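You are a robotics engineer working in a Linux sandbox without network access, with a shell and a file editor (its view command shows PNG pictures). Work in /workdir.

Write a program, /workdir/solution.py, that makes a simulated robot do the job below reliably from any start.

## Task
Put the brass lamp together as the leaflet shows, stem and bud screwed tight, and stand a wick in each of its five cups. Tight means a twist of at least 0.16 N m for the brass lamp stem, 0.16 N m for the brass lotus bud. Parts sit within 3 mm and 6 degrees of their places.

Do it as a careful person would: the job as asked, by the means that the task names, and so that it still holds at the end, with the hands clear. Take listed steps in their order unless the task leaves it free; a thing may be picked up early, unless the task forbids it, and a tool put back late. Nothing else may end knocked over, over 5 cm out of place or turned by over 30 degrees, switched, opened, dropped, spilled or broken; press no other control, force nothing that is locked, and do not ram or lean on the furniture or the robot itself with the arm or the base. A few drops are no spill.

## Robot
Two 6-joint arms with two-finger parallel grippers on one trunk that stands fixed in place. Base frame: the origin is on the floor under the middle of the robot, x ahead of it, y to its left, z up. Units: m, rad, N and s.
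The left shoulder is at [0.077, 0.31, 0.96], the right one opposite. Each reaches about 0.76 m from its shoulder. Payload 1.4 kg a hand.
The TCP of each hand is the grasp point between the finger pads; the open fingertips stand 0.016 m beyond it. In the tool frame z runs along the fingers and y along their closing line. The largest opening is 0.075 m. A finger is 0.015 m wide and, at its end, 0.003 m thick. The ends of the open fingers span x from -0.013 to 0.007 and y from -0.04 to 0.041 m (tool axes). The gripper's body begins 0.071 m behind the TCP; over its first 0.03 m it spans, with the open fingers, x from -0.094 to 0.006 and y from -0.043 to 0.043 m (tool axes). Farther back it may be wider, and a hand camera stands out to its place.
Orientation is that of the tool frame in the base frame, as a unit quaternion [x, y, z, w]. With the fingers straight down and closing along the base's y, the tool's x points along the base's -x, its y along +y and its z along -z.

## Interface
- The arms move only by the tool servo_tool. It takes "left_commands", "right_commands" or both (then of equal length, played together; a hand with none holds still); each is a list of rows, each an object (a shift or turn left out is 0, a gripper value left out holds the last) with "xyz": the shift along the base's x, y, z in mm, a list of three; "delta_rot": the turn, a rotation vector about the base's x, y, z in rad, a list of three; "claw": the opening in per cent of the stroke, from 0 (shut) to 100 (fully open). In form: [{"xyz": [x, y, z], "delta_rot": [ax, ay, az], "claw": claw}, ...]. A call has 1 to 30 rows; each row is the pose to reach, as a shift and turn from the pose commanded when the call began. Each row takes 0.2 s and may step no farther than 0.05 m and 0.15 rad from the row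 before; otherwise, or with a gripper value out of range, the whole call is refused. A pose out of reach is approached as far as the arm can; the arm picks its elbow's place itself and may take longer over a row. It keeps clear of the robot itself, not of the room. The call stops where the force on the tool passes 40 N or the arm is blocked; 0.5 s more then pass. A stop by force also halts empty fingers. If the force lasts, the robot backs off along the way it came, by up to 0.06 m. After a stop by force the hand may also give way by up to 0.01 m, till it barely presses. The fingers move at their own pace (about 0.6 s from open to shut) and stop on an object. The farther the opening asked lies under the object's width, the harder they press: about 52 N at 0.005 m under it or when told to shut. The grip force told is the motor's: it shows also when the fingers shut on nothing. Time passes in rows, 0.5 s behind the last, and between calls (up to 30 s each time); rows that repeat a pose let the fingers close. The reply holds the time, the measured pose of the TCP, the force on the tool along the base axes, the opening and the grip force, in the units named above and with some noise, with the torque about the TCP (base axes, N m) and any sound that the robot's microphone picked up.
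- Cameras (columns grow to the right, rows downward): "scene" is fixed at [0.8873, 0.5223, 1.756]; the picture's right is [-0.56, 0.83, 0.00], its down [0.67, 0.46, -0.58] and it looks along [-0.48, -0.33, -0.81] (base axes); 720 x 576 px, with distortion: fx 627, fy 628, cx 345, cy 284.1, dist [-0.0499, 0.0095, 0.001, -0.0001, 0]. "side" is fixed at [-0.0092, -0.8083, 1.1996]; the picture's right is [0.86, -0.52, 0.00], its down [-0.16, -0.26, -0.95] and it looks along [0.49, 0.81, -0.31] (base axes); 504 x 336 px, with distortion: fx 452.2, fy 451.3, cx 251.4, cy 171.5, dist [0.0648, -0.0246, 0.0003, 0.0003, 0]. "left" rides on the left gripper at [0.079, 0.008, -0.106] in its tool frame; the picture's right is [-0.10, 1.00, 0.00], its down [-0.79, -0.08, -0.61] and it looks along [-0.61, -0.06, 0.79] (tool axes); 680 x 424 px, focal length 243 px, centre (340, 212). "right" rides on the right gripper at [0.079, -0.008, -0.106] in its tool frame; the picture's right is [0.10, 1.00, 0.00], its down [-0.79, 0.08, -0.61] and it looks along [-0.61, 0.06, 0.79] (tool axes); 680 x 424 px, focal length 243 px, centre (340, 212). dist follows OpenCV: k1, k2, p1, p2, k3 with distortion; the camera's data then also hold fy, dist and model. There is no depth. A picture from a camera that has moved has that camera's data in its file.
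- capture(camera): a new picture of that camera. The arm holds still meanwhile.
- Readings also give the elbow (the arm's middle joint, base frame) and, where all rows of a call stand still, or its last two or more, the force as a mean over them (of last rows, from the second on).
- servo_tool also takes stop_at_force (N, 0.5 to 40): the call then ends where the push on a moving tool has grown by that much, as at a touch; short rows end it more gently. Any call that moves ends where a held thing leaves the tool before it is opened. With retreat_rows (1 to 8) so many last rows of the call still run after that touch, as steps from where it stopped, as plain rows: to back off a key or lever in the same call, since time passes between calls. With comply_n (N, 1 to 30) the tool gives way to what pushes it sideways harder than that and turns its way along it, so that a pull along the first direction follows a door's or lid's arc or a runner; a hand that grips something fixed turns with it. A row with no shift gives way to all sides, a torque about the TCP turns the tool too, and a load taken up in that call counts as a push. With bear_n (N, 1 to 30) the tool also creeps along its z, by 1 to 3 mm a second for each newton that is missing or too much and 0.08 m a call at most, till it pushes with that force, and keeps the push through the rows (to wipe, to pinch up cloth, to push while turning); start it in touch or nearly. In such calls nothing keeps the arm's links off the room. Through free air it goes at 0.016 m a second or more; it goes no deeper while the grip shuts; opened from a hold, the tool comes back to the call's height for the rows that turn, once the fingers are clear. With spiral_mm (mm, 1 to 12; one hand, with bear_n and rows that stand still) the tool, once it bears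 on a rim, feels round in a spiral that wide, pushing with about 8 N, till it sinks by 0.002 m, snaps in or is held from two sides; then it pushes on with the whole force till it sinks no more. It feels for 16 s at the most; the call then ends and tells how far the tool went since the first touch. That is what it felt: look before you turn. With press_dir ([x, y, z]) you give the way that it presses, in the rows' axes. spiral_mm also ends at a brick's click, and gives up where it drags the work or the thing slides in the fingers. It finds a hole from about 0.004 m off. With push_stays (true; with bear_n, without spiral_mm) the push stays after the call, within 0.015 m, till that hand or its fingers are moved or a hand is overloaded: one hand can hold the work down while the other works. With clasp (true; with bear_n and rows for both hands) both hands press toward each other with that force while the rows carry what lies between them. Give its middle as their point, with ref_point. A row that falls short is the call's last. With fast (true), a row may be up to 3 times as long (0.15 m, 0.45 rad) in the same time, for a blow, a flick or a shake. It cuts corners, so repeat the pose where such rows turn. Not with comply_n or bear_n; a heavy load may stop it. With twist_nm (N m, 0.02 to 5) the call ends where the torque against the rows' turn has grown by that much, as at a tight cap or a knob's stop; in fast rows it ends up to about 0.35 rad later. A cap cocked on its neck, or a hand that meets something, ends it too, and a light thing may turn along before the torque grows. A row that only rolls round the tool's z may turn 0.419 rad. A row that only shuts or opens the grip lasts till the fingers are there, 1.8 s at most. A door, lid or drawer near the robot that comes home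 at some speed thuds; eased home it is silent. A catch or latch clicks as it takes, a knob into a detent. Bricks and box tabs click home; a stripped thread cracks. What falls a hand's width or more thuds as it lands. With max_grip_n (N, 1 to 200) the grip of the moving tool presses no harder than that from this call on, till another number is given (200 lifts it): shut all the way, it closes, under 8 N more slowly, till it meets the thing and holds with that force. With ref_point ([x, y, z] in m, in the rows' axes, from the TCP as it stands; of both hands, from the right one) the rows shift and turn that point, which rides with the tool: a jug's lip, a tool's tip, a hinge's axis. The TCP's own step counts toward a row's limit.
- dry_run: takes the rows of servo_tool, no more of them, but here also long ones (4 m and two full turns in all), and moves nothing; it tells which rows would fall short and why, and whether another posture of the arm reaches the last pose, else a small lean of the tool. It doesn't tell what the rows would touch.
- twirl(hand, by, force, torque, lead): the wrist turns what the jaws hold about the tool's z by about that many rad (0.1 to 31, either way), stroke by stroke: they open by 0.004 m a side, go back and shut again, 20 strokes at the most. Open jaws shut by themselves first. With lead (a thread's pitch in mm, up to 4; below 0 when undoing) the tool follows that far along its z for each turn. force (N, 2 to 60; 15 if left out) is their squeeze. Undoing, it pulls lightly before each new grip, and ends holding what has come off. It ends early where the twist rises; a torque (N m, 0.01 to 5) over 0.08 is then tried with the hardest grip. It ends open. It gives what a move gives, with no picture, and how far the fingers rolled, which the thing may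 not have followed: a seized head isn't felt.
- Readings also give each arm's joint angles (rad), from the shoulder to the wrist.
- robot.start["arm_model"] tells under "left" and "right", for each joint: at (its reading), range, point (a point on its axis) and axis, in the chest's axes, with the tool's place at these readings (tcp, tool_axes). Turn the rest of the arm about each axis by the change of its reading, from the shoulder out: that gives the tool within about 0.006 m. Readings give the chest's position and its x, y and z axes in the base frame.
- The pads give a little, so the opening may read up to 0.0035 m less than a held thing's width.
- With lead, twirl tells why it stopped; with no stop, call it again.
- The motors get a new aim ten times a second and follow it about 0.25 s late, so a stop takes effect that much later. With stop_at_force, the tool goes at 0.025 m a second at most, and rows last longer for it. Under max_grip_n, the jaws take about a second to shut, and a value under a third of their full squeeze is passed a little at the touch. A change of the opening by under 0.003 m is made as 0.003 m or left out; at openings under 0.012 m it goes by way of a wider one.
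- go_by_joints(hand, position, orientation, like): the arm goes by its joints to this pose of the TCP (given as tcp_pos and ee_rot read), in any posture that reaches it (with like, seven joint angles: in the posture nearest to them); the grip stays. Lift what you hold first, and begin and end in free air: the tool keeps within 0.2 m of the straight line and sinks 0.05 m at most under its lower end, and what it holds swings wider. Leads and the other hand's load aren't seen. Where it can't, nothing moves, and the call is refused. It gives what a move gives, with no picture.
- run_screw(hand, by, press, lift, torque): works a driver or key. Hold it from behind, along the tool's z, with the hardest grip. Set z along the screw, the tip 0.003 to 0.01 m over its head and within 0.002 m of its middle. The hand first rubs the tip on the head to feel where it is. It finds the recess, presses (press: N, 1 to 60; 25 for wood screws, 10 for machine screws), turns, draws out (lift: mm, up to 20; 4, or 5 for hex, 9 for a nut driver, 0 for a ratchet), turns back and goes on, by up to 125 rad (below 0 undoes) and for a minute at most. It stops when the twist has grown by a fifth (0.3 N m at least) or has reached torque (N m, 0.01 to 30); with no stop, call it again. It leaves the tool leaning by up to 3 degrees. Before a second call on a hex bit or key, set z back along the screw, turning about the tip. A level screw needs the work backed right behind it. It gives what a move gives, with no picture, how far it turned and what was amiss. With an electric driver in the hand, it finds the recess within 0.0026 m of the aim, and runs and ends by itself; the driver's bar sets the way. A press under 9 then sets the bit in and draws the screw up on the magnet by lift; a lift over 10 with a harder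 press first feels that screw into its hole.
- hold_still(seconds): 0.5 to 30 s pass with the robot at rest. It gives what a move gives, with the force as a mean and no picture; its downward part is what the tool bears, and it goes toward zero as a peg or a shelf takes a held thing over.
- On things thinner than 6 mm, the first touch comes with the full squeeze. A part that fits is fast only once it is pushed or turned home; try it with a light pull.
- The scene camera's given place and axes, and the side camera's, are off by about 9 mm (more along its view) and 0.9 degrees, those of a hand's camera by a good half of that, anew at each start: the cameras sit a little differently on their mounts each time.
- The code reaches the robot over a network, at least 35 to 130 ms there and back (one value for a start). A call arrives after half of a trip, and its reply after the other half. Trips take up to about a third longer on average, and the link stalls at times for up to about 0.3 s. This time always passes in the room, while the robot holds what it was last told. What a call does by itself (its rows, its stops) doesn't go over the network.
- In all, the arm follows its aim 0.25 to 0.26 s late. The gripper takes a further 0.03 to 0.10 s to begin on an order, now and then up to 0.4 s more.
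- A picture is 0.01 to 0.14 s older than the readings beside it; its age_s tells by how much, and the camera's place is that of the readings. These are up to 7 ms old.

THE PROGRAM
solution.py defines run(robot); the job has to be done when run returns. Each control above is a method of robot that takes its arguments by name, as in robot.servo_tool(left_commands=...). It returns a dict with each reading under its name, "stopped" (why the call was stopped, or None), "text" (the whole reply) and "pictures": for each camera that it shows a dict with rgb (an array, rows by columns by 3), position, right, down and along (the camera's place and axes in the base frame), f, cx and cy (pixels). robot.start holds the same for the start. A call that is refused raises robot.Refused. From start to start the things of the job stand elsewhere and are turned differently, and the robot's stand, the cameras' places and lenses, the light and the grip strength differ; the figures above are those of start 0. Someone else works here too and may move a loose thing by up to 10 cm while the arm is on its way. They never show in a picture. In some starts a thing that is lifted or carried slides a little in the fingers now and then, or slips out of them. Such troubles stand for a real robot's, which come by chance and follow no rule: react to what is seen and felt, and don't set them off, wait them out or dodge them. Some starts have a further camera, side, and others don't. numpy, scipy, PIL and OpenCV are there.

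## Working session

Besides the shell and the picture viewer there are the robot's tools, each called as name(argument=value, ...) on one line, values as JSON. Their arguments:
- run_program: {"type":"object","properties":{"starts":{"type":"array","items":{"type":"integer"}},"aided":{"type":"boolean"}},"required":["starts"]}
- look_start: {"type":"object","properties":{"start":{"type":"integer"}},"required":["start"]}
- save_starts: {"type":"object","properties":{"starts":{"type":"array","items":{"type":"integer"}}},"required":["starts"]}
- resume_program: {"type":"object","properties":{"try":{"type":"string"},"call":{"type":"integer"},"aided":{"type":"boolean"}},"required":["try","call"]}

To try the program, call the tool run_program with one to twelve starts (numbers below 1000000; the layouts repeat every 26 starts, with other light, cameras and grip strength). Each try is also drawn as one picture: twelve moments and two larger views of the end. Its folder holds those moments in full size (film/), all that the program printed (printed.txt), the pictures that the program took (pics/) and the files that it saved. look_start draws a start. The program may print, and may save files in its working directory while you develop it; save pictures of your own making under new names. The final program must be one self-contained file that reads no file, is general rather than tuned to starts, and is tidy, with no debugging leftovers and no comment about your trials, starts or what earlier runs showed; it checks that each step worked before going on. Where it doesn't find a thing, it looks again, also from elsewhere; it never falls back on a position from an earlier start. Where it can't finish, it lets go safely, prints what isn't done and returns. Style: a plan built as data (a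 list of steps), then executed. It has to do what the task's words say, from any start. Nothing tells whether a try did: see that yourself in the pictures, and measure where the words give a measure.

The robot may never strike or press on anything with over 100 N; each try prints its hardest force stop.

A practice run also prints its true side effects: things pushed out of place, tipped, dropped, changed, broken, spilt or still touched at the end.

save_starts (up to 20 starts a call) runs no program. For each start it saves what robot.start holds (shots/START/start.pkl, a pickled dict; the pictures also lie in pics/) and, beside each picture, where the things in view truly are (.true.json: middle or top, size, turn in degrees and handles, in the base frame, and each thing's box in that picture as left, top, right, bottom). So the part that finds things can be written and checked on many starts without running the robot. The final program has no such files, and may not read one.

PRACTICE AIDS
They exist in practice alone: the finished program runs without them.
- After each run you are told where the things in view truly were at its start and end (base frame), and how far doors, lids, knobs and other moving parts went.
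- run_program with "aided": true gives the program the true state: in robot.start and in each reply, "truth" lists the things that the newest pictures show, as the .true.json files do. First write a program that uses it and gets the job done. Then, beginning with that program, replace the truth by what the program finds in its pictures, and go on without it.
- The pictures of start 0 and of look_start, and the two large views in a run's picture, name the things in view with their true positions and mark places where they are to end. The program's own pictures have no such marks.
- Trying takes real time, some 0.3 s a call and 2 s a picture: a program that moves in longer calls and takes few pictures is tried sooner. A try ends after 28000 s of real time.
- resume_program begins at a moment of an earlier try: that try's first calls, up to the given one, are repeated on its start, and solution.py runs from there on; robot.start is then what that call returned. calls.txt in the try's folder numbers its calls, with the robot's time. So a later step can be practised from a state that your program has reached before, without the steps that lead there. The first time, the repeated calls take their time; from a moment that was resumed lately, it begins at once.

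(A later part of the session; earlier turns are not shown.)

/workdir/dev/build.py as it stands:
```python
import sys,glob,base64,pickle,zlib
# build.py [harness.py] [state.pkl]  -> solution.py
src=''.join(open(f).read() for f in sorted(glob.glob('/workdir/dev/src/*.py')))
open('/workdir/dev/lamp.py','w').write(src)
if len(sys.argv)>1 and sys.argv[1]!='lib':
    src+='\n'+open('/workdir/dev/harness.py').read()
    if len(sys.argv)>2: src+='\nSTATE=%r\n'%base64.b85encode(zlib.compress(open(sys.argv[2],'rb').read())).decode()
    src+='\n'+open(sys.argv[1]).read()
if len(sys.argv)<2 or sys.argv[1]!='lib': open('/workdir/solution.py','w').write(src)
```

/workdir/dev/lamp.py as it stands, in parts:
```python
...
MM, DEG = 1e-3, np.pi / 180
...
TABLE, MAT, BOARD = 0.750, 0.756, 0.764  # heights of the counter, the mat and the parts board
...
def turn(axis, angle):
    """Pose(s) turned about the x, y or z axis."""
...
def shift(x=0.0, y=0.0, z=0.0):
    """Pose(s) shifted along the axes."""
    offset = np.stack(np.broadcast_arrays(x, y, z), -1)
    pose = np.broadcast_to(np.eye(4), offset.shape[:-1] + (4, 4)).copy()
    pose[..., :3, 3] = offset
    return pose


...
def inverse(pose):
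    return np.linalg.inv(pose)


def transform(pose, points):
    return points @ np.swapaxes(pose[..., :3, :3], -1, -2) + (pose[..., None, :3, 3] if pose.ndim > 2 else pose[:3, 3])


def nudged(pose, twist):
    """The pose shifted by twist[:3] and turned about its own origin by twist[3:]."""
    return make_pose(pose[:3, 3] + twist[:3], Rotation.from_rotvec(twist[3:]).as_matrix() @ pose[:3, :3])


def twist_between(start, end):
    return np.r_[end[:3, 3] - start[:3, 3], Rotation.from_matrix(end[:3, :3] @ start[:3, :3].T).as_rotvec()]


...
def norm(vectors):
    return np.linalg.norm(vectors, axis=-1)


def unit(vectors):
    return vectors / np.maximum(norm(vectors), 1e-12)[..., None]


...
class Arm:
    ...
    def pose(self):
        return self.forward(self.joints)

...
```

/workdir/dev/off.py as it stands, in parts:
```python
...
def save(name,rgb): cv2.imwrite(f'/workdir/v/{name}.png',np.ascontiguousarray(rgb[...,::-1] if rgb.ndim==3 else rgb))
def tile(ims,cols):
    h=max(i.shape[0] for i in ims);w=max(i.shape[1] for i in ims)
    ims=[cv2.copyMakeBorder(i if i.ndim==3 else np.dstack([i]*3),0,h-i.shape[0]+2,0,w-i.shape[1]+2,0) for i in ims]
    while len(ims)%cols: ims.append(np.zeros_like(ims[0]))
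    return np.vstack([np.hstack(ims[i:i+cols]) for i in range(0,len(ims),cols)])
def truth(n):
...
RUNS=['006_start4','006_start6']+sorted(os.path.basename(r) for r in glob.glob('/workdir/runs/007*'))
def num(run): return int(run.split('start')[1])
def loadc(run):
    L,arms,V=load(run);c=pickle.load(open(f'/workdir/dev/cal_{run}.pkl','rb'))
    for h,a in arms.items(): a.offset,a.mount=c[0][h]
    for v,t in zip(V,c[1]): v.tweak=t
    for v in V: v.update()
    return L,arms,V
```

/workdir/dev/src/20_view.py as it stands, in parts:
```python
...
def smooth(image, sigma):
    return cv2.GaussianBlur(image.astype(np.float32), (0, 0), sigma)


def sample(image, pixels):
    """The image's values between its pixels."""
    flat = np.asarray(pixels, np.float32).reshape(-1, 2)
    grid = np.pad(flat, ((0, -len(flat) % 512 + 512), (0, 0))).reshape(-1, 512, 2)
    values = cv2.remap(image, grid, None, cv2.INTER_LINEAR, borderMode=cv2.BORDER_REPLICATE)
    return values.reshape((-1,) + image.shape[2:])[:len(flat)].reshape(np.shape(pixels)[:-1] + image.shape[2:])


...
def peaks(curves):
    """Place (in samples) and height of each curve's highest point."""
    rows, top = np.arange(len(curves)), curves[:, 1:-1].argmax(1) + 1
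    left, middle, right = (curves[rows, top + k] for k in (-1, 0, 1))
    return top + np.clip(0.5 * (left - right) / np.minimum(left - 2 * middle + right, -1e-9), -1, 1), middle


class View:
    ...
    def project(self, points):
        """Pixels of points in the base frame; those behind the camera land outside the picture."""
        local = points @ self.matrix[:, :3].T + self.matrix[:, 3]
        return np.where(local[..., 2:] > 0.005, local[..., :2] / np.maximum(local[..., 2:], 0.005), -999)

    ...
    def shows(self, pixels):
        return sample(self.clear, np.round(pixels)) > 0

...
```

View /workdir/v/a.png

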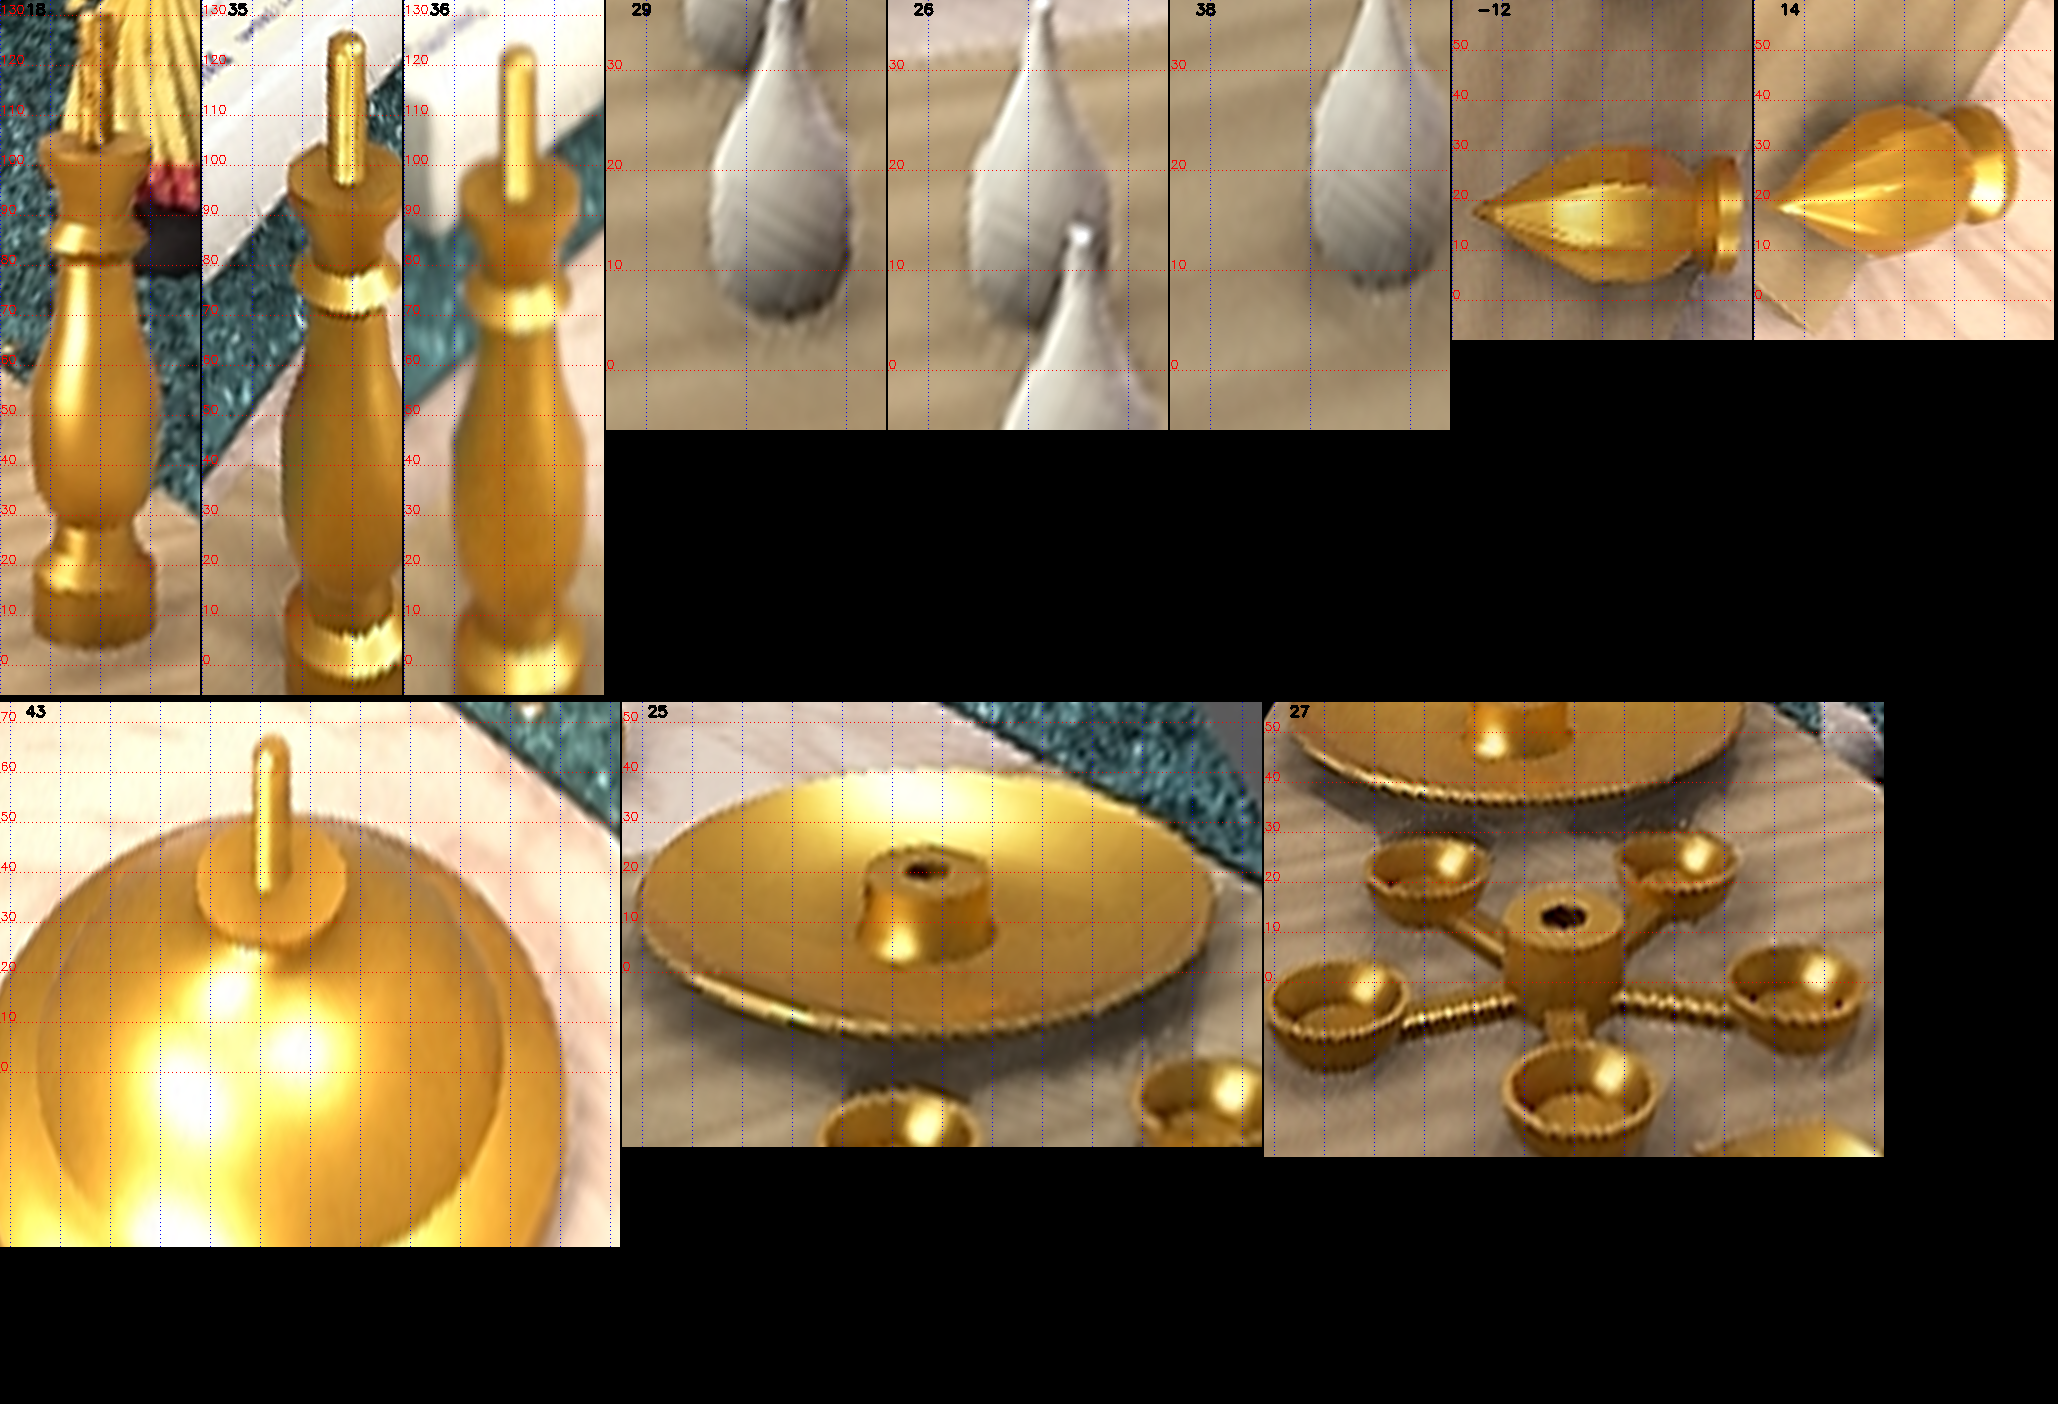

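```bash
cd /workdir/dev && cat > src/40_shapes.py <<'EOF'


# ---------------------------------------------------------------- the parts' shapes

class Lathe:
    """A round body, from its profile: (radius, height) in mm, from the bottom over the side to the top."""
    GRAIN, RIM = 0.5 * MM, 90 * MM

    def __init__(self, profile, centre=(0, 0, 0)):
        self.profile, self.centre = np.array(profile, float) * MM, np.array(centre, float)
        section = np.vstack([self.profile, (self.profile * (-1, 1))[::-1]]) if self.profile[0, 0] == 0 else self.profile
        inside = np.zeros(np.int32((self.profile.max(0) + 2 * self.RIM) / self.GRAIN)[::-1], np.uint8)
        cv2.fillPoly(inside, [np.int32((section + self.RIM) / self.GRAIN * 8)], 1, cv2.LINE_8, 3)
        self.gaps = np.float32(self.GRAIN * (ndimage.distance_transform_edt(1 - inside) - ndimage.distance_transform_edt(inside)))
        runs = np.diff(self.profile, axis=0)
        self.lengths, self.normals = norm(runs), unit(runs)[:, ::-1] * (1, -1)

    def distance(self, points):
        x, y, z = np.moveaxis(points - self.centre, -1, 0)
        return sample(self.gaps, (np.stack([np.hypot(x, y), z], -1) + self.RIM) / self.GRAIN)

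    def place(self, sections, angles):
        return self.centre + np.c_[sections[:, 0] * np.cos(angles), sections[:, 0] * np.sin(angles), sections[:, 1]]

    def stations(self, spacing):
        """Points along the profile, with the normals there."""
        counts = np.maximum(np.round(self.lengths / spacing), 1).astype(int)
        runs = np.repeat(np.arange(len(counts)), counts)
        shares = np.concatenate([(np.arange(count) + 0.5) / count for count in counts])[:, None]
        return self.profile[runs] * (1 - shares) + self.profile[runs + 1] * shares, self.normals[runs]

    @staticmethod
    def round_about(radii, spacing):
        """Numbers of circles and angles on them, evenly spaced."""
        counts = np.ceil(2 * np.pi * radii / spacing).astype(int)
        return np.repeat(np.arange(len(radii)), counts), np.concatenate([np.arange(count) * 2 * np.pi / max(count, 1) for count in counts])

    def skin(self, spacing):
        sections, _ = self.stations(spacing)
        circles, angles = self.round_about(sections[:, 0], spacing)
        return self.place(sections[circles], angles)

    def outline(self, eye, spacing):
        """Points where the surface turns away from the eye, and the surface's normals there."""
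        x, y, height = eye - self.centre
        away, bearing = np.hypot(x, y), np.arctan2(y, x)
        sections, normals = self.stations(spacing)
        cosines = (sections[:, 0] * normals[:, 0] - normals[:, 1] * (height - sections[:, 1])) / (normals[:, 0] * away + 1e-12)
        flank = (abs(cosines) < 1) & (normals[:, 0] > 0)
        swings = np.arccos(cosines[flank])
        circles, angles = self.round_about(self.profile[1:-1, 0], spacing)
        rims, below, above = self.profile[1:-1][circles], self.normals[:-1][circles], self.normals[1:][circles]
        sight = np.c_[away * np.cos(angles), np.full(len(angles), height)] - rims
        lower, upper = (sight * below).sum(1), (sight * above).sum(1)
        edge = (lower * upper < 0) & (below[:, 0] * above[:, 1] > below[:, 1] * above[:, 0])
        blend = unit(below * abs(upper)[:, None] + above * abs(lower)[:, None])
        angles = bearing + np.r_[swings, -swings, angles[edge]]
        return (self.place(np.r_[sections[flank], sections[flank], rims[edge]], angles),
                self.place(np.r_[normals[flank], normals[flank], blend[edge]], angles) - self.centre)


class Shape:
    """A kind of part.  Its frame lies in the middle of its underside, with z along its axis."""

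    def __init__(self, name, *bodies, brass=True):
        self.name, self.bodies, self.brass = name, bodies, brass
        self.height = max(body.profile[:, 1].max() for body in bodies)
        self.radius = max(body.profile[:, 0].max() + norm(body.centre) for body in bodies)
        self.skin = np.concatenate([body.skin(6 * MM) for body in bodies])
        self.middle = np.array([0, 0, self.height / 2])

    def distance(self, points):
        return np.min([body.distance(points) for body in self.bodies], 0)

    def outline(self, eye, spacing):
        return [np.concatenate(column) for column in zip(*(body.outline(eye, spacing) for body in self.bodies))]


CUP_CENTRES = transform(turn("z", np.arange(5) * 72 * DEG), np.array([[46 * MM, 0, 0]]))[:, 0]
FOOT = Shape("foot", Lathe([(0, 0), (58, 0), (58, 4), (52, 9), (47, 11), (42, 19), (30, 28), (16, 33), (10, 36), (15, 40), (15, 42), (3.8, 42), (3.8, 68), (0, 68)]))
DISH = Shape("dish", Lathe([(4.4, 0), (30, 0), (48, 3), (60, 9), (59, 10.5), (47, 5), (30, 3), (14, 3), (12, 14), (4.4, 14), (4.4, 0)]))
STEM = Shape("stem", Lathe([(0, 0), (12.3, 0), (12.3, 11), (8, 17), (8, 21), (10.5, 26), (13, 35), (13.3, 42), (11, 55), (8, 72), (8, 76), (10.5, 79.5), (7.5, 83),
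                            (7.5, 86), (11, 96), (11, 99), (3.8, 99), (3.8, 127), (0, 127)]))
RING = Shape("ring", Lathe([(4.4, 0), (12, 0), (12, 16), (4.4, 16), (4.4, 0)]),
             *(Lathe([(0, 0), (10, 0), (13.5, 9), (12, 9), (9, 2), (0, 2)], centre) for centre in CUP_CENTRES))
BUD = Shape("bud", Lathe([(0, 0), (11.5, 0), (11.5, 5), (8.5, 7), (11.5, 13), (13.3, 19), (13.5, 25), (10.5, 34), (5.5, 44), (0, 53)]))
WICK = Shape("wick", Lathe([(0, 0), (5.5, 0), (7, 4), (7.3, 9), (6, 15), (3, 21), (1.3, 27), (0, 31)]), brass=False)


@dataclass(eq=False)
class Part:
    shape: Shape
    pose: np.ndarray
    match: float = 0.0  # the share of its outline that the last pictures bore out

    @property
    def middle(self):
        return transform(self.pose, self.shape.middle)

    @property
    def tilt(self):
        return np.arccos(np.clip(self.pose[2, 2], -1, 1))

    def distance(self, points):
        return self.shape.distance(transform(inverse(self.pose), points))


def visible_outline(part, view, others=()):
    """Outline points that the view shows, their pixels, and the outward direction in the picture."""
    eye = transform(inverse(part.pose), view.eye)
    spacing = max(1.5 * MM, 3 * norm(eye - part.shape.middle) / view.lens[0, 0], part.shape.radius / 16)
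    points, normals = part.shape.outline(eye, spacing)
    points, normals = transform(part.pose, points), normals @ part.pose[:3, :3].T
    pixels = view.project(points)
    outward = unit(view.project(points + MM * normals) - pixels)
    sight = (points + 0.8 * MM * normals)[:, None] + unit(view.eye - points)[:, None] * np.geomspace(2 * MM, 0.12, 36)[:, None]
    seen = view.shows(pixels + 2 * outward) & view.shows(pixels - 2 * outward) & (sight[:, 0, 2] > TABLE + 0.5 * MM)
    for thing in (part, *others):
        seen &= thing.distance(sight).min(1) > 0
    return points[seen], pixels[seen], outward[seen], seen.sum() / max(len(seen), 1)


def find_edges(view, pixels, outward, reach, brass):
    """How far along the outward direction the picture's edge lies, and how plain it is."""
    steps = np.arange(-reach - 1, reach + 1.1, 0.5)
    across = sample(view.tones, pixels[:, None] + steps[:, None] * outward[:, None])
    change = (across[:, :-2] - across[:, 2:]) / (across[..., :1].mean(1, keepdims=True) + 0.3)
    if brass:
        strength = np.hypot(0.3 * change[..., 0], np.maximum(change[..., 2] + 0.5 * change[..., 1], 0))
    else:
        strength = norm(change * (1, 2, 2))
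    place, height = peaks(strength * (1 - 0.5 * (steps[1:-1] / (reach + 0.5)) ** 2))
    return steps[1] + place / 2, height


def fit_outline(part, views, doubt, others=(), reaches=(5, 3, 2, 2)):
    """Move the part, within the doubt about its middle and its turn, till its outline lies on the views' edges."""
    centred = shift(*part.shape.middle)
    start = part.pose @ centred
    prior = np.diag(np.asarray(doubt, float) ** -2) if np.ndim(doubt) == 1 else doubt
    weights, part.match = prior, 0.0
    for reach in reaches:
        weights, pull, hits, count = prior.copy(), -prior @ twist_between(start, part.pose @ centred), 0, 0
        for view in views:
            points, pixels, outward, _ = visible_outline(part, view, others)
            if len(points) < 6:
                continue
            miss, plain = find_edges(view, pixels, outward, reach, part.shape.brass)
            push = np.array([((view.project(points + 1e-5 * e) - pixels) * outward).sum(1) / 1e-5 for e in np.eye(3)]).T
            slope = np.c_[push, np.cross(points - part.middle, push)]
            trust = np.minimum(plain / 0.04, 1) ** 2 / (1 + (2.5 * miss / reach) ** 2) ** 2
            weighted = slope.T * trust / 0.5 ** 2
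            own, own_pull = weighted @ slope, weighted @ miss
            # each view's own place is a little unsure, which caps what it can tell
            spread = own[:, :3] @ np.linalg.inv(own[:3, :3] + np.eye(3) / (0.4 * MM) ** 2)
            weights, pull = weights + own - spread @ own[:3], pull + own_pull - spread @ own_pull[:3]
            hits, count = hits + (np.minimum(plain / 0.04, 1) * np.clip(2 - abs(miss) / 0.7, 0, 1)).sum(), count + len(points)
        part.pose = nudged(part.pose @ centred, np.linalg.solve(weights, pull)) @ inverse(centred)
        part.match = hits / (count + 4)
    return weights
EOF
cat >> src/20_view.py <<'EOF'

    @cached_property
    def tones(self):
        """The same as plain differences, whose edges lie where the picture's do."""
        grey = np.median(self.rgb[-60:, 260:420], (0, 1))
        red, green, blue = np.moveaxis(smooth(self.rgb, 0.7) / grey, 2, 0)
        return np.dstack([(red + green + blue) / 3, red - green, green - blue]).astype(np.float32)
EOF
cat >> off.py <<'EOF'
SH={s.name:s for s in(FOOT,DISH,STEM,RING,BUD,WICK)}
def true_parts(n):
    out=[]
    for nm,c,yaw,tilt in truth(n):
        for k,s in SH.items():
            if k in nm and 'switch' not in nm:
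                out.append(Part(s,shift(*c)@turn('z',yaw*DEG)@turn('x',tilt*DEG)@shift(*-s.middle)))
    return out
def draw(part,v,others=(),size=220,pad=1.25):
    pts,px,out,_=visible_outline(part,v,others);c=v.project(part.middle)
    R=max(abs(v.project(transform(part.pose,part.shape.skin))-c).max()*pad,8);s=size/2/R
    im=cv2.warpAffine(v.rgb,np.array([[s,0,size/2-s*c[0]],[0,s,size/2-s*c[1]]]),(size,size),flags=cv2.INTER_CUBIC)
    for p in px: cv2.circle(im,tuple(np.int32(((p-c)*s+size/2)*16)),14,(0,0,255),-1,cv2.LINE_AA,4)
    cv2.putText(im,'%d %.2f'%(getattr(v,'id',0),part.match),(2,12),0,.4,(255,0,0));return im
EOF
python3 build.py lib; cat > vs_truth.py <<'EOF'
from off import *
def one(run):
    L,arms,V=loadc(run);V=V[:17];P=true_parts(num(run));out=[];ims=[]
    for p in P:
        if p.tilt>.01: continue
        c0=p.middle.copy()
        vs=[v for v in V if v.shows(v.project(c0)) and norm(v.eye-c0)<.45]
        if p.shape is RING:
            tr=[Part(RING,p.pose@turn('z',a*DEG)) for a in(0,18,36,54)]
            for q in tr: fit_outline(q,vs,[.01,.01,.01,.002,.002,.2],reaches=(6,4,2))
            p.pose=max(tr,key=lambda q:q.match).pose
        fit_outline(p,vs,[.01,.01,.01,.002,.002,.2],reaches=(8,6,4,3,2,2))
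        out.append((p.shape.name,c0,(p.middle-c0)/MM if p.shape is not RING else np.full(3,np.nan),p.match))
        if p.shape.brass: ims.append(draw(p,min(vs,key=lambda v:norm(v.eye-c0)/(visible_outline(p,v)[3]+.01)),size=330))
    return out,ims
if __name__=='__main__':
    from multiprocessing import Pool
    R=Pool(2).map(one,RUNS)
    for run,(o,_) in zip(RUNS,R): print(run[9:],' '.join('%s%s%.1f'%(n[0],e.round(1),m) for n,c,e,m in o if n in('foot','dish','stem')),'wicks',np.median([e for n,c,e,m in o if n=='wick'],0).round(1),np.round([m for n,c,e,m in o if n=='wick'],1))
    for k in('foot','dish','stem','wick'):
        E=np.array([e for o,_ in R for n,c,e,m in o if n==k]);print(k,np.median(E,0),E.std(0))
    save('a',tile(R[0][1]+R[12][1]+R[4][1],4))
EOF
export OMP_NUM_THREADS=1 OPENBLAS_NUM_THREADS=1; time python3 vs_truth.py
```

```text
4 d[-6.7  1.8  0.7]0.8 f[-5.8  3.2  0.5]0.8 s[-2.9  0.8 -2.9]0.4 wicks [-7.1  1.5  1.5] [0.5 0.8 0.9]
6 d[-1.6  1.8 -1.1]0.3 f[-2.4  4.  -2.1]0.3 s[ 2.   0.5 -5. ]0.4 wicks [-0.6  0.3  1.6] [0.4 0.3 0.5]
0 d[ 1.9 -1.9  0.1]0.8 f[ 1.8 -1.6  0.4]0.8 s[ 1.  -1.9  0.3]0.9 wicks [ 0.4 -2.2  1.5] [0.8 0.8 0.9 0.8 0.9]
1 d[-5.5 -6.6  0.2]0.9 f[-2.2 -5.2 -0.2]0.8 s[-3.2 -3.2 -2.2]0.4 wicks [-4.9 -4.  -0.4] [0.6 0.7 0.9 0.9]
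12 d[ 4.4 -4.5 -5.5]0.2 f[ 0.7 -4.5 -2.1]0.3 s[ 3.8  0.2 -2. ]0.3 wicks [ 4.9 -1.3 -5.6] [0.4 0.4 0.5 0.5]
14 d[-5.7  4.2 -0.4]0.8 f[-1.1  4.3 -4.5]0.5 s[-5.7  4.3 -0.2]0.8 wicks [-6.4  3.2  0.9] [0.9 0.9 0.6 0.4]
17 d[-2.7  7.9  0.1]0.9 f[ 3.6  4.6 -4.2]0.4 s[ 2.5  6.3 -2.5]0.5 wicks [-1.3  7.   1.8] [0.9 0.9]
2 d[-4.4  2.9  0.4]0.9 f[-4.3  4.3  0.6]0.8 s[-4.2  3.6  0.1]0.7 wicks [-5.1  3.3  1.1] [0.7 0.8 0.9 0.9]
25 d[10.7  5.7  1.1]0.9 f[7.7 7.9 1. ]0.8 s[0.8 0.7 0.8]0.3 wicks [-0.1 -0.4 -4. ] [0.4 0.3 0.4]
3 d[0.  2.5 1.4]0.2 f[ 0.7  1.2 -0.1]0.3 s[-3.1  2.   3.8]0.3 wicks [ 0.2 -0.2  1.6] [0.3 0.4 0.3 0.3]
5 d[0.9 4.6 3.5]0.2 f[ 2.2  4.7 -2. ]0.3 s[-1.4  1.1  2. ]0.3 wicks [ 0.2 -1.6  2.1] [0.4 0.4 0.5 0.4 0.4]
7 d[2.9 9.5 0.2]0.9 f[ 3.   8.6 -2.9]0.4 s[ 1.5  3.2 -0.7]0.3 wicks [ 0.4 -0.5 -2.6] [0.6 0.4 0.5]
8 d[-7.2 -3.  -0. ]0.9 f[-4.9 -1.7  1.3]0.8 s[-5.  -2.  -1.6]0.4 wicks [-0.7 -0.7  1.1] [0.9 0.4 0.5]
9 d[ 0.  -1.7 -1.2]0.2 f[ 0.4 -3.5 -1.5]0.3 s[-1.6 -0.5  1.8]0.3 wicks [ 0.7 -0.2 -0.5] [0.4 0.3 0.3]
foot [ 0.541  3.561 -0.842] [3.574 4.295 1.826]
dish [-0.798  2.169  0.175] [4.802 4.526 1.869]
stem [-1.499  0.77  -0.457] [2.913 2.524 2.221]
wick [-0.335 -0.199  1.015] [3.46  2.519 2.756]
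real	0m7.266s
user	0m12.396s
sys	0m0.309s
```

View /workdir/v/a.png

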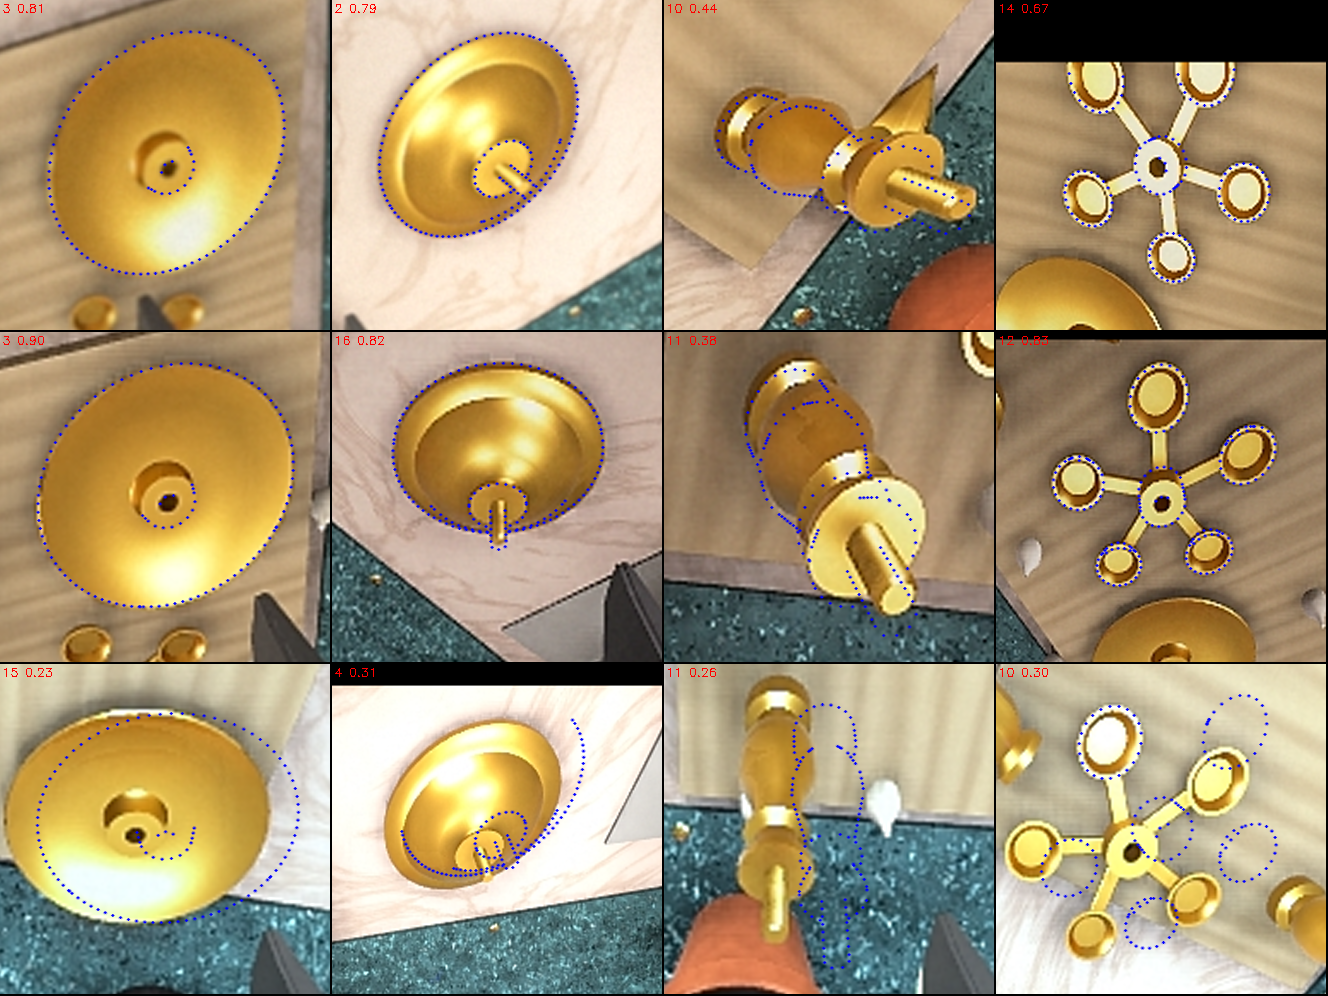

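```bash
cd /workdir && wc -l dev/src/*.py dev/*.py
```

```text
   104 dev/src/00_head.py
   170 dev/src/10_arm.py
   101 dev/src/20_view.py
   159 dev/src/30_calibration.py
   160 dev/src/40_shapes.py
    33 dev/axial.py
    56 dev/ba.py
    47 dev/ba2.py
    67 dev/ba3.py
    34 dev/base.py
     9 dev/build.py
   102 dev/cal0.py
    75 dev/cal1.py
    13 dev/cal2.py
    22 dev/fing.py
    58 dev/fing2.py
    34 dev/fit.py
    34 dev/fit2.py
    23 dev/fric.py
    45 dev/glob2.py
    51 dev/glob3.py
    54 dev/glob4.py
    54 dev/glob5.py
    46 dev/glob_fit.py
    28 dev/harness.py
    44 dev/kin.py
   694 dev/lamp.py
    11 dev/mont.py
    56 dev/off.py
    22 dev/vs_truth.py
    30 dev/x_close.py
    22 dev/x_survey.py
  2458 total
```

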